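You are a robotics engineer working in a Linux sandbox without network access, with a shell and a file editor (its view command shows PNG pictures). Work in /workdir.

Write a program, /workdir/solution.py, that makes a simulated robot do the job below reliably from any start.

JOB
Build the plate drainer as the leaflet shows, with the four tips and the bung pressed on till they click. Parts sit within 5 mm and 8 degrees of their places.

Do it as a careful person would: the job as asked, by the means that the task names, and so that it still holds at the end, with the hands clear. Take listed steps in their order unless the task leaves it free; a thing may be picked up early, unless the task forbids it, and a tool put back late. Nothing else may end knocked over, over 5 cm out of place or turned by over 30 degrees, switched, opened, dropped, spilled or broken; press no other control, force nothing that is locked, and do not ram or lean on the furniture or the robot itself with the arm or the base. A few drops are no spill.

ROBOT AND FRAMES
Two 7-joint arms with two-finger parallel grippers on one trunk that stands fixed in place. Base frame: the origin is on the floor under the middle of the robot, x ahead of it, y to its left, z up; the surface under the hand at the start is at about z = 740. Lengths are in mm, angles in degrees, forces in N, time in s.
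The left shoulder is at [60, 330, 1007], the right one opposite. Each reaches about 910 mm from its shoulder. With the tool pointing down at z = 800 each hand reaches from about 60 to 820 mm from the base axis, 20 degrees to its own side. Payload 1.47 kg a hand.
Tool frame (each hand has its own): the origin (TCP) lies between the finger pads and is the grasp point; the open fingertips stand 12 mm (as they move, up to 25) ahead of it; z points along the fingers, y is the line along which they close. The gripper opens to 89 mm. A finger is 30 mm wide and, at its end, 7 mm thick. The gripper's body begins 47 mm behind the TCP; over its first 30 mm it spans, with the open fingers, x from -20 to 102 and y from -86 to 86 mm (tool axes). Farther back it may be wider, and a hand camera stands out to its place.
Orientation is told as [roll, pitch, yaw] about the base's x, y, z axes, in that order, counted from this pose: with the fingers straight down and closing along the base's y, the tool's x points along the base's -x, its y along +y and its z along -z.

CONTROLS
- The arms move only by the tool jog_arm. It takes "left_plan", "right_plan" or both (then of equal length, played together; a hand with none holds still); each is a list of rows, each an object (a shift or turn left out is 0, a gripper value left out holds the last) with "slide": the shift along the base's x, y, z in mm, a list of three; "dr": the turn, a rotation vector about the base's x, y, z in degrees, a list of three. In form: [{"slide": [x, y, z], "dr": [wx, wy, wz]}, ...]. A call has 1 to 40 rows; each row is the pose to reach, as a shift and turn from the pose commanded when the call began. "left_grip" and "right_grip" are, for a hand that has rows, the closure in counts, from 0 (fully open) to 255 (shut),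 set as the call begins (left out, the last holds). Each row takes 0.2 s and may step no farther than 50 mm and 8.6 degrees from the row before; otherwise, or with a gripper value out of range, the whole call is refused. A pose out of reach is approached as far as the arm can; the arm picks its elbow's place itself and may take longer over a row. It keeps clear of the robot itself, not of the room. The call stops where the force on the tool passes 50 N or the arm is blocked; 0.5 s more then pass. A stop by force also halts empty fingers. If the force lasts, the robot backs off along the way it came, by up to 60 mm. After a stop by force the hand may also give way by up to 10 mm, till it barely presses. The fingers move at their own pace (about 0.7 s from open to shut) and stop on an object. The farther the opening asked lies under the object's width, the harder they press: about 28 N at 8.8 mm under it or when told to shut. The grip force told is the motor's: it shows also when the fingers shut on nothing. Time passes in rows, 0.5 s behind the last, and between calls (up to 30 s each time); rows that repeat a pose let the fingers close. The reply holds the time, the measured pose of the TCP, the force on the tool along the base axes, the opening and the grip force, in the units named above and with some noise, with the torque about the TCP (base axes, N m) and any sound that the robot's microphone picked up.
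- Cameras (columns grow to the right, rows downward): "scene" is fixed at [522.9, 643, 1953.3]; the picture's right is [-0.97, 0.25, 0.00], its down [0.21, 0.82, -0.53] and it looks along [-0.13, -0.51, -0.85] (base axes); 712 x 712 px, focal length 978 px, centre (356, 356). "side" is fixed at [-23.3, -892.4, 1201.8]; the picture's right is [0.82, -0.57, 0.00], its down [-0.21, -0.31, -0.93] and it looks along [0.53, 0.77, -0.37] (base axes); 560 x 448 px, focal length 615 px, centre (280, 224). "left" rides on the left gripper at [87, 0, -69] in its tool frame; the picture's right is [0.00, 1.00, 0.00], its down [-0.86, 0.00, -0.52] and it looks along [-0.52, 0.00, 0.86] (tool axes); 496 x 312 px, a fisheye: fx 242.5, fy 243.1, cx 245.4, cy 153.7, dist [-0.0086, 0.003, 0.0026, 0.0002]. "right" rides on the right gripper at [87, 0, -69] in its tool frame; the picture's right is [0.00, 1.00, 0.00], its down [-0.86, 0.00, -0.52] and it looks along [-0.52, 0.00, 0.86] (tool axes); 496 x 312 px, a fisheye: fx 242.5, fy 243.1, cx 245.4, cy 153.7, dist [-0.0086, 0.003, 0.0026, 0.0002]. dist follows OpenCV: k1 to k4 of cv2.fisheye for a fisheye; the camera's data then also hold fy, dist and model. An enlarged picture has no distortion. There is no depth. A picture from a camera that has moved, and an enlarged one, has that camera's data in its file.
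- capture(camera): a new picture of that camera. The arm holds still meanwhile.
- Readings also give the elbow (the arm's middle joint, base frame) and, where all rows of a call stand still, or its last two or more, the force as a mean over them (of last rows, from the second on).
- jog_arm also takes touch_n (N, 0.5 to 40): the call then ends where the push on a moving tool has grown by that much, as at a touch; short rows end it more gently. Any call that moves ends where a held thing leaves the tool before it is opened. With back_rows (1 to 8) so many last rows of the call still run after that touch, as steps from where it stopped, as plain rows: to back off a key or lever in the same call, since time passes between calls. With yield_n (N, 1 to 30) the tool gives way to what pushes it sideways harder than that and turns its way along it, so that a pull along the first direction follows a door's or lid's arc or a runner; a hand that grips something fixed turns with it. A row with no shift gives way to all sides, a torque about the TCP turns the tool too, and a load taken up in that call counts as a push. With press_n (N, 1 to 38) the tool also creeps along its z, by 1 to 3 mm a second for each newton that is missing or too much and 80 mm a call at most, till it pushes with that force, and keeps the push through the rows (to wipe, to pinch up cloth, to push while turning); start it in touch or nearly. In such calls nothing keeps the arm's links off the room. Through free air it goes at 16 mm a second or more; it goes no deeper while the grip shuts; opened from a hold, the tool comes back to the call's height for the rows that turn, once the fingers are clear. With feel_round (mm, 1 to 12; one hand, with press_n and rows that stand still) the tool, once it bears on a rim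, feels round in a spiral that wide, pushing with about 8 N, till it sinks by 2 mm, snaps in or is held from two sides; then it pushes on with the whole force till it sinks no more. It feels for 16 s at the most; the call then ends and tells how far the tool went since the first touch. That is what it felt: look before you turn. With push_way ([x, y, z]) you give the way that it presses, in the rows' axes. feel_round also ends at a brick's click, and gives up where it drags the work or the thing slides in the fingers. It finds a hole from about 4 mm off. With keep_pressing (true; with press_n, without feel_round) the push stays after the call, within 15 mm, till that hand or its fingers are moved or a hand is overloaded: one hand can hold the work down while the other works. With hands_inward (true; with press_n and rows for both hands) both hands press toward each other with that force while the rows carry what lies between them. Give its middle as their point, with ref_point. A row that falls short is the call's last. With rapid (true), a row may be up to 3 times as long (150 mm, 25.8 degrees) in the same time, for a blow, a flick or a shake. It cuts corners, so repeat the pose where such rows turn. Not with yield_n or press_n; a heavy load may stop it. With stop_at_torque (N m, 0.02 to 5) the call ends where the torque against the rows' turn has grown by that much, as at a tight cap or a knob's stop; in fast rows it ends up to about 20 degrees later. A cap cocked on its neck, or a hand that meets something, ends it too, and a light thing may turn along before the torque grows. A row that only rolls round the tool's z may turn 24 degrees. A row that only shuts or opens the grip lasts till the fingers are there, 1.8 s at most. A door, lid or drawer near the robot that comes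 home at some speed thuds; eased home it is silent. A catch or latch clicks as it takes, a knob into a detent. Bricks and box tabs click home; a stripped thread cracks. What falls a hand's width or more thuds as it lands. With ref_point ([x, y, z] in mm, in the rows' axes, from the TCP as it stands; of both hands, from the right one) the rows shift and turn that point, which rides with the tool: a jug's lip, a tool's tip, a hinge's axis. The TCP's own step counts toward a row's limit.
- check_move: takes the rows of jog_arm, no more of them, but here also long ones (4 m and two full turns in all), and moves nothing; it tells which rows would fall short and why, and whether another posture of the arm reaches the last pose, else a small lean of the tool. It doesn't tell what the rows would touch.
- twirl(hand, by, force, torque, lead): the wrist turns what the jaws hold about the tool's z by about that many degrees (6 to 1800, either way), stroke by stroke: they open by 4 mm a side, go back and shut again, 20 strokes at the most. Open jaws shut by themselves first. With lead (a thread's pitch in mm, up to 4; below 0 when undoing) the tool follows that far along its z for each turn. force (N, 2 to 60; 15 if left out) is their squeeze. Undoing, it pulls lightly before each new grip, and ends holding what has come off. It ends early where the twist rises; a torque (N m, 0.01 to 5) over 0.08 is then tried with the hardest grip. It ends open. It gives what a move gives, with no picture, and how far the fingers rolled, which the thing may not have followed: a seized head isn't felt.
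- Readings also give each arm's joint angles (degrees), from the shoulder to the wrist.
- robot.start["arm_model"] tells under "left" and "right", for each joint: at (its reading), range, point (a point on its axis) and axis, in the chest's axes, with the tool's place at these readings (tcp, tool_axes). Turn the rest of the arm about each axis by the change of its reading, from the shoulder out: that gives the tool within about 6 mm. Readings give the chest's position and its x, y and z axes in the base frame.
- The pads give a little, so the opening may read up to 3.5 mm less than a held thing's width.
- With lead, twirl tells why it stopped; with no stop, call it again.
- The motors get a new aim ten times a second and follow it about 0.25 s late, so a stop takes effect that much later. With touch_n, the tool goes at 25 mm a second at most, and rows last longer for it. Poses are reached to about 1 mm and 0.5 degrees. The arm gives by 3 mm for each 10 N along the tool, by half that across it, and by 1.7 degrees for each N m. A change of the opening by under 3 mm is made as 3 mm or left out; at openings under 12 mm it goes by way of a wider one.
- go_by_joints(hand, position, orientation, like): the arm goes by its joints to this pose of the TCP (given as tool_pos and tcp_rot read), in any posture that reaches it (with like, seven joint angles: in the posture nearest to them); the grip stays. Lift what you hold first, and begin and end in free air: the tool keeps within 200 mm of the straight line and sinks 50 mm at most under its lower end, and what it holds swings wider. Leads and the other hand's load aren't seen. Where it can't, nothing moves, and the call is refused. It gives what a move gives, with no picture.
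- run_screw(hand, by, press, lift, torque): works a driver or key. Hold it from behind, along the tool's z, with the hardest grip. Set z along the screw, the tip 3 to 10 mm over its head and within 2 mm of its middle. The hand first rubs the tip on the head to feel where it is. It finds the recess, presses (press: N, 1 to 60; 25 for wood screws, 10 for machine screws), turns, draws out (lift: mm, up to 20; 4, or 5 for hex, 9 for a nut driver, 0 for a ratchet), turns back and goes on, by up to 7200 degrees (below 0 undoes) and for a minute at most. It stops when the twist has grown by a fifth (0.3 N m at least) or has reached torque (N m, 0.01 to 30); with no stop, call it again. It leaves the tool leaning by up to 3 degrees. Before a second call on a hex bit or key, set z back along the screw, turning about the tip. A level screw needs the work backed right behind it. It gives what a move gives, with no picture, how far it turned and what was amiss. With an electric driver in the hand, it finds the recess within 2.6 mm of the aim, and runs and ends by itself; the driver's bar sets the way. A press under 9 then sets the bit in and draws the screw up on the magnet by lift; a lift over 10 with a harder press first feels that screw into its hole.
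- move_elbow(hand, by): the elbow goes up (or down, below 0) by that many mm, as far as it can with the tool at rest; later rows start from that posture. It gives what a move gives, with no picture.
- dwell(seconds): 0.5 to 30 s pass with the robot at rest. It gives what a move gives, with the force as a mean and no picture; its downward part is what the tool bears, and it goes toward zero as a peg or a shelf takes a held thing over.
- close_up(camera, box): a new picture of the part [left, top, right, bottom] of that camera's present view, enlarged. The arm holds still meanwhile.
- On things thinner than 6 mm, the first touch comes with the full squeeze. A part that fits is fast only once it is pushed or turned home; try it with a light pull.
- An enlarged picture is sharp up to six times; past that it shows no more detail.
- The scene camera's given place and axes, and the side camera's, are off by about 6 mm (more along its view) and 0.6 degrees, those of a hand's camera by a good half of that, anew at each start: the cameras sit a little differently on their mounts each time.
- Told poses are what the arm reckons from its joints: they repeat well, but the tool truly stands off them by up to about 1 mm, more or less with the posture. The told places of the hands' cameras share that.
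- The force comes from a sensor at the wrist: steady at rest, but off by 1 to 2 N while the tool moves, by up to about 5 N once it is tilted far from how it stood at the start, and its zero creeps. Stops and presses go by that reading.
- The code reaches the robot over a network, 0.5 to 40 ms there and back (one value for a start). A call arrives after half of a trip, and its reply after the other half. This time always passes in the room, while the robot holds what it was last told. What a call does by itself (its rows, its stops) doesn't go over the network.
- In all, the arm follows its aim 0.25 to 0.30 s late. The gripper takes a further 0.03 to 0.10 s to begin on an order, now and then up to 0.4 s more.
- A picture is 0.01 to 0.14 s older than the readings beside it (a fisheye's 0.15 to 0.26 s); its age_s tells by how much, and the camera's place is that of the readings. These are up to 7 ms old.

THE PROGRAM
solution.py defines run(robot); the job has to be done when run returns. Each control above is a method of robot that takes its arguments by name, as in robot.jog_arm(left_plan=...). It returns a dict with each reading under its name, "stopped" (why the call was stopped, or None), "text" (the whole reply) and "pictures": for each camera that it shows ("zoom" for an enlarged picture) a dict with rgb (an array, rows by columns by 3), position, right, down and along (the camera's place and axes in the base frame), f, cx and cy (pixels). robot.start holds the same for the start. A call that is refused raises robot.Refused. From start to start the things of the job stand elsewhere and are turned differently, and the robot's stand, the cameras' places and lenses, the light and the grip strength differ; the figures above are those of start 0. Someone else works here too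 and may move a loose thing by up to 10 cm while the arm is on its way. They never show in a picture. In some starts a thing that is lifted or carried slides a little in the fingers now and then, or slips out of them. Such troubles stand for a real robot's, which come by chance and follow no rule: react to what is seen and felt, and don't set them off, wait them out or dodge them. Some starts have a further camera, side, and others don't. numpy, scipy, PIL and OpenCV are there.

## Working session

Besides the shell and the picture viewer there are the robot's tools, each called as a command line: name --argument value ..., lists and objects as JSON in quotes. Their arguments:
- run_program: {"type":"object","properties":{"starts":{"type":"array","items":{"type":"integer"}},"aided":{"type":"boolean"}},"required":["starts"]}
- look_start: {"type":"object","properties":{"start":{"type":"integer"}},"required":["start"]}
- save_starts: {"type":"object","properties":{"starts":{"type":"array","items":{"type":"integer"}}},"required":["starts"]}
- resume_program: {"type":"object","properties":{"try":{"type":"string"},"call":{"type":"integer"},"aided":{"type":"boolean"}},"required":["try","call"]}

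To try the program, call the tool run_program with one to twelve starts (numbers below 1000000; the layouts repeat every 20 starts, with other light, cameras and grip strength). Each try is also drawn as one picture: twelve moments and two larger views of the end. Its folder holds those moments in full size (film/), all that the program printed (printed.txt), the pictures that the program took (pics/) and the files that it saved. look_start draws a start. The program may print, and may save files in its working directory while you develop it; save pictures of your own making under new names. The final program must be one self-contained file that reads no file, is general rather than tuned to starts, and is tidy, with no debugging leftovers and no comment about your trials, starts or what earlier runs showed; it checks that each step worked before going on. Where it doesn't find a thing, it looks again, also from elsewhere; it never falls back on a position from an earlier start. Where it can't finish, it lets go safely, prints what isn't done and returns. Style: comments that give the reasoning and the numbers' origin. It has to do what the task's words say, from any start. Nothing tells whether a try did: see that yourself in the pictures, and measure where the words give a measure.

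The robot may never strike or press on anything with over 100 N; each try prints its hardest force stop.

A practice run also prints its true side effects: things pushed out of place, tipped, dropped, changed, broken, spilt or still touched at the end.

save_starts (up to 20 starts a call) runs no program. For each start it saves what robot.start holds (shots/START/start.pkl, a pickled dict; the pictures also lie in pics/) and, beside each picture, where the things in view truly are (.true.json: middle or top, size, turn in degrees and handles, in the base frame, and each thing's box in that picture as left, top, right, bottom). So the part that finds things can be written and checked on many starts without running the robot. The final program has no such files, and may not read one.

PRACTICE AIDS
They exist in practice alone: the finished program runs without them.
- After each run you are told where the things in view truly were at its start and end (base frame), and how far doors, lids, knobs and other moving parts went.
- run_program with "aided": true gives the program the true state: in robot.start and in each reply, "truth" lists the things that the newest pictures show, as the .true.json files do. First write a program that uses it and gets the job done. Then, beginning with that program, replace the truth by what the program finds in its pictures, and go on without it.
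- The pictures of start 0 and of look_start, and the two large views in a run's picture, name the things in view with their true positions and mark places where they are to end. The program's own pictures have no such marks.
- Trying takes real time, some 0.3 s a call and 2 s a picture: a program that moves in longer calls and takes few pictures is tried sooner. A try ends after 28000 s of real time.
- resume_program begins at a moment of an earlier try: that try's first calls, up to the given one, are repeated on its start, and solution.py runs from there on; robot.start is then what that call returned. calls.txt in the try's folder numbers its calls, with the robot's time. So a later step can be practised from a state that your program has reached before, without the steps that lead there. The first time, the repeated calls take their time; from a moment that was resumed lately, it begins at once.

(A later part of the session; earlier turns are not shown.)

```bash
cd /workdir && cat src/p1_geom.py src/p1b_kit.py
```

```text
"""Builds the plate drainer in the order of its leaflet.

Lengths are in mm, angles in degrees, forces in N. A pose is a 4 x 4 matrix, in the
robot's base frame unless said otherwise.
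"""
import collections
import contextlib
import functools
import itertools
import re
from dataclasses import dataclass, replace

import cv2
import numpy as np
from numpy.linalg import inv, norm
from scipy.ndimage import maximum_filter, maximum_filter1d
from scipy.optimize import least_squares
from scipy.spatial.transform import Rotation

TABLE = 740.0


class Trouble(Exception):
    """A step did not go as it should; it may be tried again."""


class Hopeless(Exception):
    """Trying again would not help."""


# ---------------------------------------------------------------- poses

DOWN = np.diag([1.0, -1.0, -1.0, 1.0])  # fingers down, camera on the +x side


def pose(at=(0, 0, 0), turn=(0, 0, 0)):
    """The pose with this place and rotation vector."""
    T = np.eye(4)
    T[:3, :3] = cv2.Rodrigues(np.radians(np.array(turn, float)))[0]
    T[:3, 3] = at
    return T


def flat(x, y, z, yaw=0.0):
    return pose((x, y, z), (0, 0, yaw))


def frame(at, y, z):
    """The pose with this place and these y and z axes, or many such poses."""
    T = np.zeros(np.shape(at)[:-1] + (4, 4))
    T[..., :3, :], T[..., 3, 3] = np.stack([np.cross(y, z), y, z, at], -1), 1
    return T


def raised(T, by):
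    return flat(0, 0, by) @ T


def unit(vectors):
    return vectors / (norm(vectors, axis=-1, keepdims=True) + 1e-9)


def angle_between(a, b):
    return np.degrees(np.arccos(np.clip((a * b).sum(-1), -1, 1)))


def twist(T):
    """The inverse of pose(): place and rotation vector as six numbers."""
    return np.r_[T[:3, 3], Rotation.from_matrix(T[:3, :3]).as_rotvec(degrees=True)]


def apply(T, points):
    """Points carried by a pose, or by each of many poses."""
    return np.asarray(points, float) @ np.swapaxes(T[..., :3, :3], -1, -2) + (T[..., None, :3, 3] if T.ndim > 2 else T[:3, 3])


def ramp(value, low, high):
    return np.clip((value - low) / (high - low), 0, 1)


def wrap(angle):
    return (angle + 180) % 360 - 180


def yaw_of(T):
    """The turn about the vertical that is left when the tilt is taken out."""
    return np.degrees(np.arctan2(T[..., 1, 0] - T[..., 0, 1], T[..., 0, 0] + T[..., 1, 1]))


def tilt_of(T):
    return np.degrees(np.arccos(np.clip(T[..., 2, 2], -1, 1)))


def tool_pose(at, heading=0.0, lean=0.0):
    """Fingers down with the camera toward `heading`, then the fingertips swung that way by `lean`."""
    return flat(*at, heading) @ DOWN @ pose(turn=(0, lean, 0))


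# ---------------------------------------------------------------- shapes

class Shape:
    """Outline points to match in pictures, and solids that hide things and stand in the way.

    A row of `edges` is a point, its tangent and a radius: the outline of a round rod lies
    that far beside its axis. A row of `solids` is a middle, three half sizes and the number of
    axes in which it is round: 0 for a box, 2 for an upright cylinder, 3 for a ball.
    """

    def __init__(self, spacing=4.0, opaque=True):
        self.spacing, self.opaque = spacing, opaque
        self.edges, self.solids = np.zeros((0, 7)), np.zeros((0, 7))

    def curve(self, points, tangents, radius=0.0):
        for side in (radius, -radius) if radius else (0.0,):
            rows = np.c_[points, np.broadcast_to(tangents, points.shape), np.full(len(points), side)]
            self.edges = np.vstack([self.edges, rows])

    def line(self, a, b, radius=0.0):
        a, along = np.array(a, float), np.subtract(b, a)
        n = max(2, round(norm(along) / self.spacing))
        self.curve(a + (np.arange(n)[:, None] + 0.5) / n * along, along / norm(along), radius)

    def ring(self, x, y, z, radius):
        n = max(12, round(2 * np.pi * radius / min(self.spacing, 2.5)))
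        a = (np.arange(n) + 0.5) * 2 * np.pi / n
        self.curve(np.c_[x + radius * np.cos(a), y + radius * np.sin(a), z + 0 * a], np.c_[-np.sin(a), np.cos(a), 0 * a])

    def rect(self, x, y, z, half_x, half_y):
        for s in (1, -1):
            self.line((x - half_x, y + s * half_y, z), (x + half_x, y + s * half_y, z))
            self.line((x + s * half_x, y - half_y, z), (x + s * half_x, y + half_y, z))

    def solid(self, x, y, half_x, half_y, z0, z1, round_in=0):
        self.solids = np.vstack([self.solids, (x, y, (z0 + z1) / 2, half_x, half_y, (z1 - z0) / 2, round_in)])

    def corners(self, x, y, half_x, half_y, z0, z1):
        for u, v in itertools.product((x - half_x, x + half_x), (y - half_y, y + half_y)):
            self.line((u, v, z0), (u, v, z1))

    def block(self, x, y, half_x, half_y, z0, z1):
        self.rect(x, y, z0, half_x, half_y)
        self.rect(x, y, z1, half_x, half_y)
        self.corners(x, y, half_x, half_y, z0, z1)
        self.solid(x, y, half_x, half_y, z0, z1)

    def walls(self, x, y, half_x, half_y, z0, z1, thickness):
        self.rect(x, y, z1, half_x, half_y)
        self.rect(x, y, z1, half_x - thickness, half_y - thickness)
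        for s in (1, -1):
            self.solid(x + s * (half_x - thickness / 2), y, thickness / 2, half_y, z0, z1)
            self.solid(x, y + s * (half_y - thickness / 2), half_x, thickness / 2, z0, z1)

    def rod(self, x, y, radius, z0, z1):
        self.line((x, y, z0), (x, y, z1), radius)
        self.solid(x, y, radius, radius, z0, z1, 2)

    def outline(self, eye):
        """The outline points as seen from `eye`, in the shape's own frame."""
        return self.edges[:, :3] + self.edges[:, 6:] * unit(np.cross(self.edges[:, 3:6], eye - self.edges[:, :3]))

    def underside(self, T):
        """The outline points of the shape at `T`, those of round rods at their lowest."""
        slope = self.edges[:, 3:6] @ T[2, :3]
        return apply(T, self.edges[:, :3]) - np.outer(abs(self.edges[:, 6]) * np.sqrt(abs(1 - slope ** 2)), (0, 0, 1))

    def boxes(self):
        """The eight corners of each solid's bounding box."""
        return self.solids[:, None, :3] + self.solids[:, None, 3:6] * list(itertools.product((-1, 1), repeat=3))

    def bounds(self):
        return np.array([self.boxes.min((0, 1)), self.boxes.max((0, 1))])

    @property
    def middle(self):
        return self.bounds.mean(0)

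    @property
    def reach(self):
        """How far it extends from each of the three axes through its middle."""
        half = self.bounds[1] - self.middle
        return np.sqrt(half @ half - half ** 2)

    def hides(self, points, eye, grow=-0.15):
        """Which points lie behind a solid; shrunk a little, a solid does not hide its own edges."""
        half, is_round = self.solids[:, 3:6] + grow, np.arange(3) < self.solids[:, 6:]
        start, ray = points[:, None] - self.solids[:, :3], (eye - points)[:, None] + 1e-9
        a, b = (-half - start) / ray, (half - start) / ray
        enter, leave = np.minimum(a, b).max(2), np.maximum(a, b).min(2)
        start, ray = start * is_round, ray * is_round
        square = (ray ** 2).sum(2) + 1e-9  # for a box the chord comes out endless
        nearest = -(start * ray).sum(2) / square
        chord = np.sqrt(np.maximum(nearest ** 2 + (half[:, 0] ** 2 - (start ** 2).sum(2)) / square, 0))
        return (np.maximum(np.maximum(enter, nearest - chord), 0) < np.minimum(np.minimum(leave, nearest + chord), 1)).any(1)

    def distance(self, points):
        """The least distance from any of the points to any solid."""
        offset, is_round = points[:, None] - self.solids[:, :3], np.arange(3) < self.solids[:, 6:]
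        straight = norm(np.maximum(abs(offset) - self.solids[:, 3:6], 0) * ~is_round, axis=2)
        return np.hypot(straight, np.maximum(norm(offset * is_round, axis=2) - self.solids[:, 3], 0)).min()

    def skin(self, step=8.0, which=slice(None)):
        """Points on the faces of the solids' bounding boxes."""
        faces = []
        for solid in np.atleast_2d(self.solids[which]):
            axes = [np.linspace(-1, 1, int(np.ceil(2 * half / step)) + 1) for half in solid[3:6]]
            grid = np.stack(np.meshgrid(*axes), -1).reshape(-1, 3)
            faces.append(solid[:3] + grid[abs(grid).max(1) == 1] * solid[3:6])
        return np.vstack(faces)

    def shell(self, grow, count):
        """So many points on the whole shape's bounding box, grown by that much."""
        box = Shape()
        box.solids = np.r_[self.middle, np.maximum(self.bounds[1] - self.middle + grow, 0.1), 0][None]
        return np.random.default_rng(0).choice(box.skin(2.0), count)


# The kit's sizes were measured in enlarged pictures from several sides. A part's origin is the
# middle of its underside. The base's x runs toward its pocket, its y toward its sockets. Nearly
# all edges have a 1 mm chamfer, so outlines are drawn that much under the true tops.
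FLOOR = 7.0
STAND_FLOOR = 4.0
SOCKETS = [(x, 68.0) for x in (-132.3, -68.3, -4.3, 59.7)]
DRAIN = (124.3, 68.0)
POCKET = (116.4, -36.2)
RAIL_SEATS = [(-38.0, 2.0), (-38.0, -82.0)]
RAIL_HOLES = [30.0 * (k - 2.5) for k in range(6)]


def base_shape():
    s = Shape()
    s.walls(0, 0, 160, 106, 0, 16.3, 4.5)
    s.solid(0, 0, 160, 106, 0, FLOOR - 1)
    for (x, y), inner, outer, top in [(at, 5.7, 9.55, 28) for at in SOCKETS] + [(DRAIN, 7.4, 12.9, 17.2)]:
        s.rod(x, y, outer, FLOOR, top)
        s.ring(x, y, top, inner)
        s.ring(x, y, top, outer)
    for (x, y), end in itertools.product(RAIL_SEATS, (-98, 98)):
        s.rod(x + end, y, 3.9, FLOOR, 22)
        s.ring(x + end, y, 22.7, 3.2)
    s.walls(*POCKET, 31.7, 51.7, 0, 18.5, 2.4)
    return s


def rail_shape():
    s = Shape()
    s.block(0, 0, 110.2, 11, 0, 21.3)
    for (x, radius), z in itertools.product([(x, 3.0) for x in RAIL_HOLES] + [(-98, 4.5), (98, 4.5)], (0, 21.3)):
        s.ring(x, 0, z, radius)
    return s


def hoop_shape():
    s = Shape(3.0)
    a = (np.arange(40) + 0.5) * np.pi / 40
    arc = np.c_[42 * np.cos(a), 0 * a, 62.6 + 42 * np.sin(a)]
    s.curve(arc, np.c_[-np.sin(a), 0 * a, np.cos(a)], 2.4)
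    for x, _, z in arc:
        s.solid(x, 0, 2.4, 2.4, z - 2.4, z + 2.4, 3)
    for x in (-42, 42):
        s.rod(x, 0, 2.4, 0, 62.6)
        s.ring(x, 0, 0.3, 2.4)
    return s


def bung_shape():
    s = Shape(1.5)
    s.rod(0, 0, 7.6, 1, 9.5)
    s.rod(0, 0, 12, 9.5, 21)
    for z, radius in ((1, 7.6), (9.5, 12), (21, 12)):
        s.ring(0, 0, z, radius)
    return s


def prong_shape():
    s = Shape(2.5)
    s.rod(0, 0, 5, 0.8, 103.3)
    s.rod(0, 0, 3.45, 103.3, 113)
    for z, radius in ((0.8, 5), (103.3, 5), (113, 3.45)):
        s.ring(0, 0, z, radius)
    return s


def tip_shape():
    s = Shape(1.5)
    s.rod(0, 0, 8.2, 0.8, 15.3)
    s.solid(0, 0, 4.2, 4.2, 15.3, 18.5, 2)
    for z, radius in ((0.8, 3.5), (0.8, 8.2), (15.3, 8.2), (18.5, 4.2)):
        s.ring(0, 0, z, radius)
    return s


def holder_shape():
    s = Shape()
    s.walls(0, 0, 47.9, 27.9, 0, 87.3, 2.7)
    s.solid(0, 0, 47.9, 27.9, 0, 3)
    s.rect(0, 0, 0, 47.9, 27.9)
    s.corners(0, 0, 47.9, 27.9, 0, 87.3)
    return s


def divider_shape():
    s = Shape(2.0)
    s.block(0, 0, 24, 1.95, 0, 101.4)
    return s


def stand_shape(half_x, half_y, top, part=None, slots=()):
    """A wooden stand; with `part`, the outlines of those that it holds are added."""
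    s = Shape()
    s.block(0, 0, half_x, half_y, 0, top)
    for x, y in slots if part else ():
        s.edges = np.vstack([s.edges, part.edges[::2] + (x, y, STAND_FLOOR, 0, 0, 0, 0)])
    return s


def leaflet_shape():
    """An A3 card that leans back by 30 degrees from its lower edge, with its prop behind it."""
    s = Shape(8.0, opaque=False)
    s.line((0, -214, 1), (0, 214, 1))
    for y in (-214, 214):
        s.line((0, y, 1), (150, y, 260))
        s.line((1, y, 1), (40, y, 1))
    for x in np.arange(0, 150, 7.5):
        s.solid((x + 180) / 2, 0, (180 - x) / 2, 214, 0, 1.73 * x + 8)
    return s


def fingertip(opening):
    """How far the fingertips stand ahead of the TCP: the linkage swings them back as it opens."""
    return np.interp(opening, (0, 16, 36.8, 58, 72, 88.8), (25.0, 25.7, 25.05, 21.9, 18.4, 12.76))


def gripper_shape(opening):
    """The hand in its tool frame: edges of the fingers that its camera sees, and all its bulk."""
    s = Shape(1.5)
    tip, pad = fingertip(opening), opening / 2 + np.interp(opening, (36.8, 88.8), (0.26, 0.53))
    for side in (1, -1):
        s.line((-10, side * pad, tip - 0.65), (10, side * pad, tip - 0.65))
        s.line((-15.45, side * pad, tip - 30), (-15.45, side * pad, tip - 6))
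        s.line((15.45, side * (pad + 7.03), tip - 12), (15.45, side * (pad + 7.03), tip - 5))
        s.line((14.35, side * (pad + 2.6), tip - 0.68), (14.35, side * (pad + 6.2), tip - 0.68))
        s.line((7.26, side * (pad + 14.1), tip - 26), (7.26, side * (pad + 14.1), tip - 12.5))
        s.solid(0, side * (pad + 3.5), 15.5, 3.5, tip - 36, tip)
        s.solid(0, side * (pad + 7), 8, 7.2, tip - 50, tip - 11)
        s.solid(0, side * (pad + 12), 18, 12, tip - 50, tip - 33)
        s.solid(0, side * (pad + 21), 18, 21, -75, tip - 45)
    s.solid(0, 0, 24, 50, -90, -47)
    s.solid(0, 0, 40, 50, -200, -90)
    s.solid(-48, 0, 18, 22, -135, -78)
    return s


@functools.cache
def hand_shape(opening):
    """The gripper with the camera and its strut."""
    s = gripper_shape(opening)
    s.solid(93, 0, 21, 18, -105, -52)
    s.solid(58, 0, 18, 10, -150, -95)
    return s


@functools.cache
def hand_bulk(opening):
    """Points on the hand's surface, finer on the fingers, and on the ring within which the wrist may lie."""
    s, wrist = hand_shape(opening), Shape()
    for z, radius in ((-189, 76), (-206, 117), (-247, 134), (-288, 117)):
        wrist.ring(0, 0, z, radius)
    return np.vstack([s.skin(), s.skin(3.0, [0, 1, 4, 5]), wrist.edges[::6, :3]])


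# ---------------------------------------------------------------- the kit

@dataclass
class Look:
    """How to search for a thing that stands on the table: by its top edges at `height` (with this
    share of the score) and its colour. `merit` lies between what it and its best look-alike score."""
    shape: Shape
    height: float
    colour: str
    edge_share: float
    merit: float
    yaws: range = range(1)


@dataclass(eq=False)
class Grasp:
    """The tool's pose in the part's frame, and the way by which it comes and leaves."""
    tool: np.ndarray
    width: float
    opening: float  # before shutting and after letting go
    cost: float = 0.0
    back: tuple = (0, 0, 1)

    def turned(self, turn):
        return replace(self, tool=turn @ self.tool, back=turn[:3, :3] @ self.back)

    def backed(self, by):
        return pose(by * np.array(self.back)) @ self.tool


@dataclass(eq=False)
class Kind:
    name: str
    shape: Shape
    look: Look = None
    colour: str = None
    turns: int = 2  # so many turns about z leave it the same; 24 stands for round
    reversible: bool = False  # the same upside down
    twins: tuple = ()  # turns that only a close look tells apart
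    pivot: tuple = None  # of those turns, if it is not the middle
    grasps: tuple = ()  # to put it in with
    pinches: tuple = ()  # to pick it up with, however it lies
    press: float = 0.0  # the force that makes it click

    def turned(self, turn):
        pivot = np.array(self.pivot or self.shape.middle)
        return pose(pivot, turn) @ pose(-pivot)

    def symmetries(self):
        flips = [np.eye(4), self.turned((180, 0, 0))][:1 + self.reversible]
        return np.array([flat(0, 0, 0, 360 * k / self.turns) @ flip for k in range(self.turns) for flip in flips])


def grasps(width, slack, height, leans, places=((0, 0),), cost=0.0):
    """Grasps with the fingertips at `height`, at (x, heading) on the part. Leaning adds up to 120 mm of reach."""
    found = []
    for (x, heading), lean in itertools.product(places, leans):
        z = max(height, 2.5 + 15.5 * abs(np.sin(np.radians(lean))))  # a leaning finger's corner hangs lower
        tool = tool_pose((x, 0, z), heading, lean) @ pose((0, 0, -fingertip(width)))
        found.append(Grasp(tool, width, width + slack, cost + (lean / 15) ** 2 + (lean < 0) + abs(x) / 25))
    return found


X, Y, Z = np.eye(3)
Pinch = collections.namedtuple('Pinch', 'point axis width cost', defaults=[0])


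def round_pinches(point, along, width):
    return [Pinch(point, pose(turn=angle * along)[:3, :3] @ Y, width) for angle in range(0, 180, 5)]


def slanted_pinches(shape):
    """From rim to rim of a small round part, for where the hand has room to turn one way only."""
    found = []
    for tilt, way in itertools.product((22, 45, 68), range(0, 360, 10)):
        axis = (flat(0, 0, 0, way) @ pose(turn=(0, tilt, 0)))[:3, 2]
        found.append(Pinch(shape.middle, axis, round(np.ptp(shape.edges[:, :3] @ axis)), 8))
    return found


def hoop_pinches():
    """On the legs and the lower part of the bow, which leaves the top to the other hand."""
    found = []
    for side in (1, -1):
        found += [pinch for z in (16, 32, 48) for pinch in round_pinches((42 * side, 0, z), Z, 4.8)]
        found += round_pinches((40.6 * side, 0, 73.5), unit(np.array([-0.26 * side, 0, 0.97])), 6)
    return found


def holder_pinches():
    outside = [Pinch((x, 0, z), Y, 56) for x in (-38, -20, 0, 20, 38) for z in (10, 25, 45, 78)]
    return outside + [Pinch((x, y, z), X, 3) for x in (-46.5, 46.5) for y in (-10, 0, 10) for z in (80, 86)]


def standing(name, shape, *look, **more):
    look = Look(shape, *look)
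    return Kind(name, shape, look, look.colour, **more)


ANY_SIDE = [(0, 180, 0)] + [tilt * flat(0, 0, 0, way)[:3, 0] for tilt in (55, 90, 140) for way in range(0, 360, 30)]

LEAFLET = standing('leaflet', leaflet_shape(), 1, 'grey', 0.3, 1.15, range(-40, 41, 2))
BASE = standing('base', base_shape(), 16.3, 'grey', 0.7, 1.35, range(0, 360, 3))
RAIL = standing('rail', rail_shape(), 21.3, 'wood', 0.5, 1.35, range(0, 180, 2), reversible=True,
                twins=[(roll, 0, 0) for roll in range(20, 180, 20)], grasps=grasps(22, 12, 13, (0,), [(x, 0) for x in (0, -30, 30)]),
                pinches=[Pinch((x, 0, 10.7) + off * (Y + Z - axis), axis, 22)
                         for x in (-95, -70, -45, -20, 20, 45, 70, 95) for axis in (Y, Z) for off in (0, 8, -8)])
HOOP = Kind('hoop', hoop_shape(), grasps=grasps(4.8, 11, 95, (0,)) + grasps(4.8, 11, 95, (12,), cost=2), pinches=hoop_pinches())
BUNG = standing('bung', bung_shape(), 21, 'dark', 0.3, 1.15, turns=24, twins=ANY_SIDE, press=24,
                grasps=grasps(24, 13, 12, (0, 15, -15)),
                pinches=round_pinches((0, 0, 4), Z, 15.2) + round_pinches((0, 0, 15), Z, 24)
                + [Pinch((0, 0, 10.5), Z, 21.5)] + slanted_pinches(bung_shape()))
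PRONG = Kind('prong', prong_shape(), colour='wood', turns=24, twins=[(180, 0, 0)], pivot=(0, 0, 52),
             grasps=grasps(10, 13, 80, (0, 12, 24, 34)),
             pinches=[pinch for z in (12, 30, 48, 70, 92) for pinch in round_pinches((0, 0, z), Z, 10)])
TIP = standing('tip', tip_shape(), 15.3, 'teal', 0.1, 0.9, turns=24, twins=ANY_SIDE, press=15,
               grasps=grasps(16.8, 12, 4, (0, 12, 24, 32, -15)) + grasps(16.8, 12, 9, (0, 12, 24), cost=3),
               pinches=round_pinches((0, 0, 3), Z, 16.8) + round_pinches((0, 0, 8), Z, 16.8)
               + [Pinch((0, 0, 9), Z, 18.5)] + slanted_pinches(tip_shape()))
HOLDER = standing('holder', holder_shape(), 87.3, 'teal', 0.6, 1.2, range(0, 180, 4), twins=[(0, a, 0) for a in (90, 180, 270)],
                  grasps=grasps(56, 12, 70, (0, 15, 30), [(x, 0) for x in (0, -25, 25)])
                  + grasps(3, 14, 70, (0, 15, 30), [(-46.5, 90), (46.5, 90)], cost=1.0), pinches=holder_pinches())
DIVIDER = Kind('divider', divider_shape(), colour='grey', reversible=True, grasps=grasps(4, 12, 88, (0, 15, 28)),
               pinches=[Pinch((0, 0, z), X, 48) for z in (15, 33, 50, 68, 86)]
               + [Pinch((x, 0, z), Y, 4) for x in (-16, 16) for z in (10, 35, 66, 91)])


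def stand(part, size, slots, *look):
    """A stand is searched for with its parts in it."""
    look = Look(stand_shape(*size, part.shape, slots), *look, range(0, 180, 3))
    return Kind(part.name + ' stand', stand_shape(*size), look, 'wood'), 1, part, slots


# What stands on the table beside the base: its kind and number, and the parts that it holds with their places.
KIT = [(LEAFLET, 1, None, ()), (RAIL, 2, None, ()), (HOLDER, 1, None, ()),
       stand(HOOP, (56, 100, 27), [(0, 34 * (k - 2.5)) for k in range(6)], 27, 'wood', 0.5, 1.2),
       stand(PRONG, (20, 90, 24.7), [(0, 44 * (k - 1.5)) for k in range(4)], 24.7, 'wood', 0.6, 1.2),
       stand(DIVIDER, (32, 30, 22.4), [(0, -18), (0, 18)], 105, 'grey', 0.75, 1.1),
       (BUNG, 1, None, ()), (TIP, 4, None, ())]
```

```bash
cd /workdir && cat src/p2_view.py src/p2b_search.py src/p2c_hunt.py
```

```text
# ---------------------------------------------------------------- pictures

class View:
    """One picture of a hand camera, with the hand as it stood."""

    def __init__(self, hand, picture):
        self.hand, self.tool, self.gripper = hand, hand.pose, gripper_shape(hand.opening)
        self.rgb, self.dist = picture['rgb'], picture.get('dist')
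        self.focal = np.array([picture['f'], picture.get('fy', picture['f'])])
        self.centre = np.array([picture['cx'], picture['cy']]) - 0.5  # told with pixel middles at 0.5
        self.size = np.array(self.rgb.shape[1::-1])
        self.slopes = None

    @property
    def camera(self):
        return self.tool @ self.hand.mount

    def project(self, points):
        q = apply(inv(self.camera), points)
        if self.dist is None:
            return self.centre + self.focal * q[..., :2] / np.maximum(q[..., 2:], 1)
        r = norm(q[..., :2], axis=-1, keepdims=True) + 1e-9
        angle = np.arctan2(r, q[..., 2:])
        return self.centre + self.focal * q[..., :2] / r * angle * np.polyval([*self.dist[::-1], 1], angle ** 2)

    def inside(self, pixels):
        """The fisheye's picture is black beyond a circle as wide as the frame."""
        framed = ((pixels > 3) & (pixels < self.size - 4)).all(-1)
        return framed if self.dist is None else framed & (norm(pixels - self.centre, axis=-1) < 0.49 * self.size[0])

    def all_pixels(self):
        return np.dstack(np.meshgrid(*map(np.arange, self.size)))

    def rays(self):
        """The direction of each pixel of a wide picture; the fisheye's angle grows almost evenly."""
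        offset = (self.all_pixels() - self.centre) / self.focal
        angle = norm(offset, axis=2, keepdims=True)
        return np.dstack([unit(offset) * np.sin(angle), np.cos(angle)]) @ self.camera[:3, :3].T

    def clear_of(self, bodies):
        """The pixels that show neither the hand nor the hull of any of these sets of points."""
        clear = self.inside(self.all_pixels()).astype(np.uint8)
        for points in [apply(self.tool, self.gripper.skin(which=k)) for k in range(9)] + bodies:
            cv2.fillConvexPoly(clear, cv2.convexHull(self.project(points).astype(np.int32)), 0)
        return cv2.erode(clear, None)

    def behind_fingers(self, points):
        back = inv(self.tool)
        return self.gripper.hides(apply(back, points), self.hand.mount[:3, 3], grow=0.8)

    def profiles(self, pixels, normals, offsets):
        """Along each normal: how steep the picture is, and how much that looks like this edge (up to 1)."""
        if self.slopes is None:
            self.slopes = slopes_of(self.rgb)
        dx, dy, noise = self.slopes
        tangents = normals[:, ::-1] * (-1, 1)
        gx = gy = 0
        for beside in (-1.5, 0, 1.5):
            at = ((pixels + beside * tangents)[:, None] + offsets[:, None] * normals[:, None]).astype(np.float32)
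            gx, gy = gx + cv2.remap(dx, at, None, cv2.INTER_LINEAR) / 3, gy + cv2.remap(dy, at, None, cv2.INTER_LINEAR) / 3
        nx, ny = normals[:, 0, None, None], normals[:, 1, None, None]
        across, along = ((gx * nx + gy * ny) ** 2).sum(2), ((gy * nx - gx * ny) ** 2).sum(2)
        return np.sqrt(across), np.maximum(across - 2 * along, 0) / (across + along + noise ** 2)


def slopes_of(rgb):
    """Gradients of brightness and two colour differences, and the size that mere grain gives them."""
    mix = np.float32([[1 / 3, 1 / 3, 1 / 3], [0.7, 0, -0.7], [-0.5, 1, -0.5]])
    smooth = cv2.GaussianBlur(cv2.transform(rgb.astype(np.float32), mix), (0, 0), 0.7)
    dx, dy = (cv2.Sobel(smooth, cv2.CV_32F, k, 1 - k, scale=1 / 8) for k in (1, 0))
    return dx, dy, 0.5 + 1.5 * np.median(np.sqrt((dx ** 2 + dy ** 2).sum(2))[::3, ::3])


class Outline:
    """What one view should show of a shape: pixels, normals, and how a change of pose shifts them."""

    def __init__(self, view, shape, T, axes, others):
        eye = view.camera[:3, 3]
        own_eye = apply(inv(T), eye)
        own = shape.outline(own_eye)
        points = apply(T, own)
        pixels = view.project(points)
        keep = np.flatnonzero(view.inside(pixels))
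        if shape is not view.gripper:
            keep = keep[~view.behind_fingers(points[keep])]
            for other, where in [(shape, T), *others]:
                if other.opaque:
                    back = inv(where)
                    keep = keep[~other.hides(apply(back, points[keep]), apply(back, eye))]
        points, pixels = points[keep], pixels[keep]
        slope = np.stack([view.project(points + 0.1 * axis) - pixels for axis in np.eye(3)], 2) / 0.1
        tangents = np.einsum('nij,nj->ni', slope, shape.edges[keep, 3:6] @ T[:3, :3].T)
        normals = unit(tangents[:, ::-1] * (-1, 1))
        push = np.einsum('ni,nij->nj', normals, slope)
        scale = norm(push, axis=1)
        keep = norm(tangents, axis=1) > 0.2 * scale  # an edge seen end on has no direction
        moment = np.radians(np.cross(points - axes[:3, 3], push))
        self.view, self.pixels, self.normals, self.scale = view, pixels[keep], normals[keep], scale[keep]
        self.shifts = np.c_[push @ axes[:3, :3], moment @ axes[:3, :3]][keep]

    def nearest_edges(self, reach):
        """Pixels from each point to the best edge within `reach` mm of it, and how clear that edge is."""
        limit = np.maximum(reach * self.scale, 1.5)[:, None]
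        offsets = np.arange(-np.ceil(limit.max()) - 1, np.ceil(limit.max()) + 1.1, 0.5)
        steep, likeness = self.view.profiles(self.pixels, self.normals, offsets)
        a, b, c, offsets = steep[:, :-2], steep[:, 1:-1], steep[:, 2:], offsets[1:-1]
        likeness = likeness[:, 1:-1] * ((b >= a) & (b > c) & (abs(offsets) < 1.4 * limit))
        best = np.arange(len(b)), (likeness * np.sqrt(b) * np.exp(-(offsets / limit) ** 2)).argmax(1)
        between = 0.25 * (a - c)[best] / np.minimum((a - 2 * b + c)[best], -1e-6)
        return offsets[best[1]] + np.clip(between, -0.25, 0.25), likeness[best]


class Fit:
    """The pose near `T` at which a shape matches the views best.

    `play` is how far it may be off (one standard deviation): shifts along and turns about `axes`.
    `support` is the share of the expected outline that is really there, and `information` the
    inverse covariance that the pictures alone give.
    """

    def __init__(self, shape, T, views, play, axes=None, others=()):
        self.axes = T @ pose(shape.edges[:, :3].mean(0)) if axes is None else axes
        self.shape, self.first, self.views, self.others = shape, T, views, others
        self.play, self.change = np.maximum(play, 1e-3), np.zeros(6)
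        self.support, self.seen, self.information = 0.0, 0, np.zeros((6, 6))
        self.sample()
        for reach in (1.6, 1.1, 0.8, 0.7):
            self.refine(reach)

    @property
    def pose(self):
        return self.axes @ pose(self.change[:3], self.change[3:]) @ inv(self.axes) @ self.first

    def outlines(self):
        T, axes = self.pose, self.axes @ pose(self.change[:3])
        found = [Outline(view, self.shape, T, axes, self.others) for view in self.views]
        return [outline for outline in found if len(outline.pixels) > 3]

    def sample(self):
        """Try poses all over the play, so that refining does not settle on a neighbouring edge."""
        tables = []
        for o in self.outlines():
            span = int(min(3 * norm(o.shifts * self.play, axis=1).max(), 150)) + 3
            few = slice(None, None, 1 + len(o.pixels) // 400)
            likeness = o.view.profiles(o.pixels[few], o.normals[few], np.arange(-span, span + 1.0))[1]
            tables.append((likeness, o.shifts[few], span, np.median(o.scale)))
        random = np.random.default_rng(0)
        for spread, blur in ((1.2, 0.8), (0.5, 0.5), (0.2, 0.3)) if tables else ():
            tries = np.vstack([self.change, self.change + spread * self.play * random.normal(size=(2500, 6))])
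            score = []
            for likeness, shifts, span, scale in tables:
                smooth = cv2.GaussianBlur(likeness, (0, 1), max(blur * scale, 0.7))
                columns = np.clip(np.rint(tries @ shifts.T).astype(int) + span, 0, 2 * span)
                score.append(smooth[np.arange(len(shifts)), columns])
            self.change = tries[(np.hstack(score).mean(1) - 0.003 * ((tries / self.play) ** 2).sum(1)).argmax()]

    def refine(self, reach):
        outlines = self.outlines()
        if not outlines:
            return
        offset, clear = map(np.concatenate, zip(*(o.nearest_edges(reach) for o in outlines)))
        shifts, scale = np.vstack([o.shifts for o in outlines]), np.concatenate([o.scale for o in outlines])
        # Neighbouring points share their errors (chamfers, blur), so each counts as good to 0.6 mm only.
        trust = clear / (1 + (0.6 * scale) ** 2)
        step = np.zeros(6)
        for _ in range(6):
            miss = (offset - shifts @ step) / np.maximum(0.35 * reach * scale, 0.5)
            weighted = shifts.T * trust / (1 + miss ** 2)
            self.information = weighted @ shifts
            step = np.linalg.solve(self.information + np.diag(self.play ** -2.0),
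                                   weighted @ offset - self.change / self.play ** 2)
        self.change = self.change + step
        self.seen, self.support = len(clear), np.mean(clear / (1 + (miss / 2.5) ** 4))


def shift_over_hole(view, shape, T, hole):
    """How far a part at `T` truly is from there, judged by how much of a rail's dark hole it covers.

    Chrome mirrors whatever is behind it, so a hoop's leg has a clear outline only against a hole.
    Returns the level shift, or None where the leg's end is not in front of the hole.
    """
    step, eye = 0.15, view.camera[:3, 3]
    across = np.arange(-45, 46) * step
    offsets = np.dstack([*np.meshgrid(across, across), np.zeros((91, 91))])
    radius = norm(offsets, axis=2)
    light = cv2.remap(np.float32(view.rgb).mean(2), np.float32(view.project(hole + offsets)), None, cv2.INTER_LINEAR)
    bright = (2 * ramp(light / np.median(light[radius > 4.5]), 0.4, 0.75) - 1) * (radius < 2.6)
    covered = shape.hides(apply(inv(T), hole + offsets.reshape(-1, 3)), apply(inv(T), eye), grow=0)
    score = cv2.matchTemplate(np.float32(2 * covered - 1).reshape(91, 91), np.float32(bright[27:-27, 27:-27]), cv2.TM_CCORR)
    row, column = np.unravel_index(score.argmax(), score.shape)
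    if score.max() < 0.75 * (radius < 2.6).sum() or abs(bright.sum()) > 0.85 * (radius < 2.6).sum():
        return None
    return step * np.array([27 - column, 27 - row, 0])


# ---------------------------------------------------------------- searching the table

CELL = 2.5  # about one pixel of a wide picture at the table's far corners
GRID = np.stack(np.meshgrid(np.arange(110, 950, CELL), np.arange(-640, 660, CELL)), -1)


def cells_of(points):
    return np.clip(np.rint((points[..., :2] - GRID[0, 0]) / CELL), 0, np.array(GRID.shape[1::-1]) - 1).astype(np.int32)


def read(layer, points):
    cells = cells_of(points)
    return layer[cells[..., 1], cells[..., 0]]


def paint(layer, points, value):
    return cv2.fillConvexPoly(layer, cv2.convexHull(cells_of(points).reshape(-1, 2)), value)


def widened(layer, by):
    return cv2.dilate(layer, cv2.getStructuringElement(cv2.MORPH_ELLIPSE, (2 * round(by / CELL) + 1,) * 2))


def colour_shares(rgb, grey):
    """How much each pixel, taken relative to the base's grey, is of each colour (0 to 1).

    The limits lie between what the kit and the table show under all lights: the table has the
    stands' hue at half their brightness, and the blue bench is a paler teal than the tips.
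    """
    rgb = (rgb + np.float32(4)) / np.float32(grey)
    red, blue, light = np.log(rgb[..., 0] / rgb[..., 1]), np.log(rgb[..., 2] / rgb[..., 1]), rgb.mean(2)
    neutral = ramp(abs(red) + abs(blue), 0.42, 0.22)
    return {'teal': ramp(red, -0.2, -0.45) * ramp(abs(blue), 0.35, 0.2),
            'wood': ramp(red - blue, 0.25, 0.4) * ramp(light, 0.55, 0.8),
            'table': ramp(red - blue, 0.15, 0.3) * ramp(red - blue, 0.95, 0.75) * ramp(light, 0.85, 0.65),
            'grey': neutral * ramp(red, -0.2, -0.1) * ramp(light, 0.35, 0.55),
            'dark': neutral * ramp(light, 0.55, 0.35)}


def overhead(views, look, others):
    """The level plane at a thing's height, drawn from all views.

    Its layers are the edges' direction (doubled angle, two layers), the thing's colour and the table's.
    """
    points = np.dstack([GRID, np.full(GRID.shape[:2], TABLE + look.height)])
    tall = [apply(T, shape.edges[:, :3]) for shape, T in others]
    tall = [outline for outline in tall if outline[:, 2].max() > TABLE + look.height + 40]
    total, weights = 0, 0
    for view in views:
        pixels, ray = view.project(points).astype(np.float32), view.camera[:3, 3] - points
        weight = (ray[..., 2] / norm(ray, axis=2)) ** 3  # steep looks count most
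        weight *= cv2.remap(view.clear_of(tall), pixels, None, cv2.INTER_NEAREST)
        rgb = cv2.remap(view.rgb, pixels, None, cv2.INTER_LINEAR, borderMode=cv2.BORDER_REPLICATE)
        dx, dy, _ = slopes_of(rgb)
        energy, colours = (dx ** 2 + dy ** 2).sum(2) + 9, colour_shares(rgb, view.hand.grey)
        layers = [(dx ** 2 - dy ** 2).sum(2) / energy, (2 * dx * dy).sum(2) / energy, colours[look.colour], colours['table']]
        total, weights = total + np.dstack(layers) * weight[..., None], weights + weight
    return np.float32(total / (weights[..., None] + 0.02))


def stencil(look, yaw):
    """What `overhead` shows of a thing: its level top edges, its colour inside them and the table round about."""
    edges = look.shape.edges[(abs(look.shape.edges[:, 2] - look.height) < 3) & (abs(look.shape.edges[:, 5]) < 0.1)]
    radius = norm(edges[:, :2], axis=1).max()
    half, turn = int(radius / CELL) + 8, flat(0, 0, 0, yaw)
    cells = np.rint(apply(turn, edges[:, :3])[:, :2] / CELL + half).astype(np.int32)
    tangents = apply(turn, edges[:, 3:6])
    layers = np.zeros((2 * half + 1, 2 * half + 1, 4), np.float32)
    angle = 2 * np.arctan2(tangents[:, 0], -tangents[:, 1])
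    for k, part in enumerate((np.cos(angle), np.sin(angle))):
        np.add.at(layers[..., k], (cells[:, 1], cells[:, 0]), look.edge_share * part / len(edges))
    inner = cv2.fillConvexPoly(np.zeros(layers.shape[:2], np.uint8), cv2.convexHull(cells), 1)
    away = cv2.distanceTransform(1 - inner, cv2.DIST_L2, 5)
    around = (away > 3) & (away < 7)
    alone = 2.0 if radius < 20 else 0.7  # else the corner of a big thing passes for a small one
    layers[..., 2] = (1 - look.edge_share) * (inner / inner.sum() - alone * around / around.sum())
    layers[..., 3] = 0.25 * around / around.sum()
    return cv2.GaussianBlur(layers, (0, 0), 0.6), half


def search(look, views, count, others):
    """The `count` best (merit, fit) for a thing resting on the table, away from the other (shape, pose)."""
    layers = overhead(views, look, others)
    best, best_yaw = np.zeros(GRID.shape[:2], np.float32), np.zeros(GRID.shape[:2])
    for yaw in look.yaws:
        pattern, half = stencil(look, yaw)
        score = cv2.matchTemplate(cv2.copyMakeBorder(layers, *[half] * 4, cv2.BORDER_CONSTANT), pattern, cv2.TM_CCORR)
        best_yaw[score > best] = yaw
        best = np.maximum(best, score)
    for shape, T in others:
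        paint(best, apply(T, shape.edges[:, :3]), 0)
    found = []
    for _ in range(count + 5):
        cell = np.unravel_index(best.argmax(), best.shape)
        play = (2, 2, 0.5, 0, 0, 1.5 * (len(look.yaws) > 1))
        fit = Fit(look.shape, flat(*GRID[cell], TABLE, best_yaw[cell]), views, play, others=others)
        found.append((best[cell] + fit.support, fit))
        best[norm(GRID - GRID[cell], axis=2) < (18 if len(look.yaws) == 1 else 32)] = 0
    chosen = []
    for merit, fit in sorted(found, key=lambda entry: -entry[0]):
        middle = apply(fit.pose, [look.shape.solids[0, :3]])
        if all(look.shape.distance(apply(inv(other.pose), middle)) > 8 for _, other in chosen):
            chosen.append((merit, fit))
    return chosen[:count]


def calibrate(hand, base, sights, finger_views):
    """Correct the camera's mount from looks at the base from several sides and at the fingers.

    Returns the base's pose and whether all looks agree.
    """
    # Each look tells its shape's pose in the camera's frame. The arm truly stands off its told pose
    # by some 0.4 mm and 0.06 degrees from posture to posture; the fingers ride with the camera.
    looks = [(Fit(BASE.shape, base, views, (4, 4, 4, 0.6, 0.6, 1)), (0.4,) * 3 + (0.06,) * 3) for views in sights]
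    looks += [(Fit(views[0].gripper, views[0].tool, views, (1, 1, 1, 0.3, 0.3, 0.3)), (0.1,) * 6) for views in finger_views]
    told, seen = hand.mount, []
    for fit, slack in looks:
        covariance = inv(fit.information + 1e-4 * np.eye(6)) + np.diag(np.square(slack))
        seen.append((fit, fit.pose, np.linalg.cholesky(inv(covariance)).T))

    def misfits(x):
        mount, out = told @ pose(x[:3], x[3:6]), []
        for fit, T, whiten in seen:
            tool = fit.views[0].tool
            expected = base @ pose(x[6:9], x[9:]) if fit.shape is BASE.shape else tool
            out.append(whiten @ twist(inv(fit.axes) @ tool @ told @ inv(tool @ mount) @ expected @ inv(T) @ fit.axes))
        return np.r_[np.concatenate(out), x / (6, 6, 6, 0.7, 0.7, 0.7, 10, 10, 2, 0.1, 0.1, 3)]

    result = least_squares(misfits, np.zeros(12), loss='soft_l1', f_scale=2)
    hand.mount = told @ pose(result.x[:3], result.x[3:6])
    return base @ pose(result.x[6:9], result.x[9:]), abs(result.fun).max() < 6 and min(fit.support for fit, _ in looks) > 0.6


# ---------------------------------------------------------------- finding a part that fell

class Volume:
    """What several wide views show of a lost part in the space round a place; all that is known is left out.

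    Each voxel holds a matrix M, such that t M t tells how well an edge along t is seen there, and
    how much of the part's colour is seen there.
    """
    STEP = 3.0

    def __init__(self, views, place, kind, scene):
        self.kind, self.scene, self.terrain = kind, scene, widened(scene.terrain(), 5)
        self.shells = [kind.shape.shell(grow, 60) for grow in (-2.5, 6)]
        self.corner = np.array([place[0] - 156, place[1] - 156, TABLE - 3])
        points = self.corner + self.STEP * np.moveaxis(np.indices((105, 105, 50)), 0, -1)
        total = 0
        for view in views:
            pixels = np.float32(view.project(points)).reshape(105, -1, 2)
            total = total + np.dstack([cv2.remap(layer, pixels, None, cv2.INTER_LINEAR) for layer in self.layers_of(view)])
        total = total.reshape(105, 105, 50, -1)
        total = total[..., :-1] / np.maximum(total[..., -1:], 0.6 * len(views))
        self.edges, self.colour = total[..., :9].reshape(105, 105, 50, 3, 3), total[..., 9]

    def layers_of(self, view):
        known, colour = self.scene.known(), self.kind.colour
        rays, eye = view.rays(), view.camera[:3, 3]
        ground = eye + rays * (TABLE - eye[2]) / np.minimum(rays[..., 2:], -0.05)
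        clear = view.clear_of([thing.points for thing in known if thing.kind is LEAFLET])  # it pictures all the parts
        clear *= 1 - read(widened(self.scene.clutter, 8), ground)
        dx, dy, noise = slopes_of(view.rgb)
        xx, yy, xy = (cv2.GaussianBlur((a * b).sum(2), (0, 0), 0.8) for a, b in ((dx, dx), (dy, dy), (dx, dy)))
        strength = clear * np.hypot(xx - yy, 2 * xy) / (xx + yy + (2 * noise) ** 2)
        share = clear * colour_shares(view.rgb, view.hand.grey).get(colour, 0.0)
        for thing in known:
            for pixel in Outline(view, thing.kind.shape, thing.pose, thing.pose, []).pixels:
                cv2.circle(strength, np.rint(pixel).astype(int), 2, 0, -1)
            if thing.kind.colour == colour:
                cv2.fillConvexPoly(share, cv2.convexHull(np.rint(view.project(thing.points)).astype(np.int32)), 0)
        # An edge in the picture lies in a plane through the camera; M favours the directions in that plane.
        angle = np.arctan2(2 * xy, xx - yy)[..., None] / 2
        normal = unit(np.cross(rays, np.gradient(rays, axis=0) * np.cos(angle) - np.gradient(rays, axis=1) * np.sin(angle)))
        matrix = strength[..., None, None] * (np.eye(3) - 3 * normal[..., None] * normal[..., None, :])
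        layers = [*np.moveaxis(matrix.reshape(*strength.shape, 9), 2, 0), share, clear]
        return [cv2.GaussianBlur(np.float32(layer), (0, 0), 1.6) for layer in layers]

    def voxels(self, points):
        index = np.clip(np.rint((points - self.corner) / self.STEP).astype(int), 0, np.array(self.colour.shape) - 1)
        return tuple(np.moveaxis(index, -1, 0))

    def score(self, edges, poses):
        """How well these outline points match at each pose. Sinking into the table or floating in the air counts against it."""
        points, tangents = apply(poses, edges[:, :3]), edges[:, 3:6] @ np.swapaxes(poses[:, :3, :3], 1, 2)
        rim = points + edges[:, 6:] * unit(np.cross(tangents, Z))  # all views are from above
        score = np.einsum('npi,npij,npj->n', tangents, self.edges[self.voxels(rim)], tangents, optimize=True) / len(edges)
        if self.kind.colour:  # its colour should fill it and end round it
            inner, outer = (self.colour[self.voxels(apply(poses, shell))] for shell in self.shells)
            score = 0.7 * (score + inner.mean(1) - (outer ** 2).mean(1))
        floating = np.maximum(-lift_needed(self.terrain, rim) - 9, 0)
        return score - 0.03 * np.maximum(TABLE - 2 - rim[..., 2].min(1), 0) - 0.01 * floating

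    def guesses(self, count):
        """Lay the shape along strong edges in all ways, then improve the best poses by ever smaller random steps."""
        shape, random = self.kind.shape, np.random.default_rng(0)
        edges = shape.edges[random.permutation(len(shape.edges))[:70]]
        strength = norm(self.edges, axis=(3, 4)) / 2.45 + 0.4 * self.colour
        peaks = np.argwhere((strength == maximum_filter(strength, 3)) & (strength > 0.1))
        peaks = peaks[np.argsort(-strength[tuple(peaks.T)])[:300]]
        if not len(peaks):
            return []
        # Views from above leave the vertical always possible, so level directions get a head start.
        along = np.linalg.eigh(self.edges[tuple(peaks.T)] - 0.1 * np.outer(Z, Z))[1][..., 2]
        n = 40000
        peak, edge = random.integers(len(peaks), size=n), shape.edges[random.integers(len(shape.edges), size=n)]
        direction = unit(along[peak] * random.choice([-1, 1], (n, 1)) * np.c_[np.ones((n, 2)), random.integers(2, size=n)])
        turn = Rotation.from_rotvec(direction * random.uniform(0, 2 * np.pi, (n, 1))) \
            * Rotation.from_rotvec(np.pi * unit(direction + edge[:, 3:6]))
        middles = self.corner + self.STEP * peaks[peak] + turn.apply(shape.middle - edge[:, :3])

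        def poses_of(turn, middles):
            poses = np.tile(np.eye(4), (len(middles), 1, 1))
            poses[:, :3, :3], poses[:, :3, 3] = turn.as_matrix(), middles - turn.apply(shape.middle)
            return poses

        score = self.score(edges[:35], poses_of(turn, middles))
        for keep, shift in ((1000, 5), (500, 4), (250, 3), (200, 3), (150, 2), (100, 2), (100, 1), (100, 1)):
            best = np.repeat(np.argsort(-score)[:keep], 16)
            step = shift * random.normal(size=(keep, 16, 6)) * random.random((keep, 16, 1))
            step[:, 0] = 0
            step = step.reshape(-1, 6)
            turn = turn[best] * Rotation.from_rotvec(step[:, 3:] / np.maximum(shape.reach, 8))
            middles = middles[best] + step[:, :3]
            score = self.score(edges, poses_of(turn, middles))
            best = score.reshape(keep, 16).argmax(1) + 16 * np.arange(keep)
            turn, middles, score = turn[best], middles[best], score[best]
        poses, found = poses_of(turn, middles), []
        for k in np.argsort(-score):
            if len(found) < count and all(norm(middles[k] - middles[other]) > 10 for other in found):
                found.append(k)
        return [(score[k], poses[k]) for k in found]


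def fit_fallen(kind, T, views, scene, shift, twins=()):
    """The best fit near `T`, of the part itself and of each of these other ways to lie."""
    shape = kind.shape
    if twins is ANY_SIDE:
        T = pose(apply(T, shape.middle) - shape.middle)
    play = np.r_[(shift,) * 3, np.minimum(np.degrees(shift / shape.reach), 12)] * (1, 1, 1, 1, 1, kind.turns == 2)
    fits = [Fit(shape, T @ kind.turned(turn), views, play, others=scene.others()) for turn in [(0, 0, 0), *twins]]
    return max(fits, key=lambda fit: fit.support * (fit.seen > 12) - 0.04 * max(scene.sunk(shape, fit.pose) - 3, 0))
```

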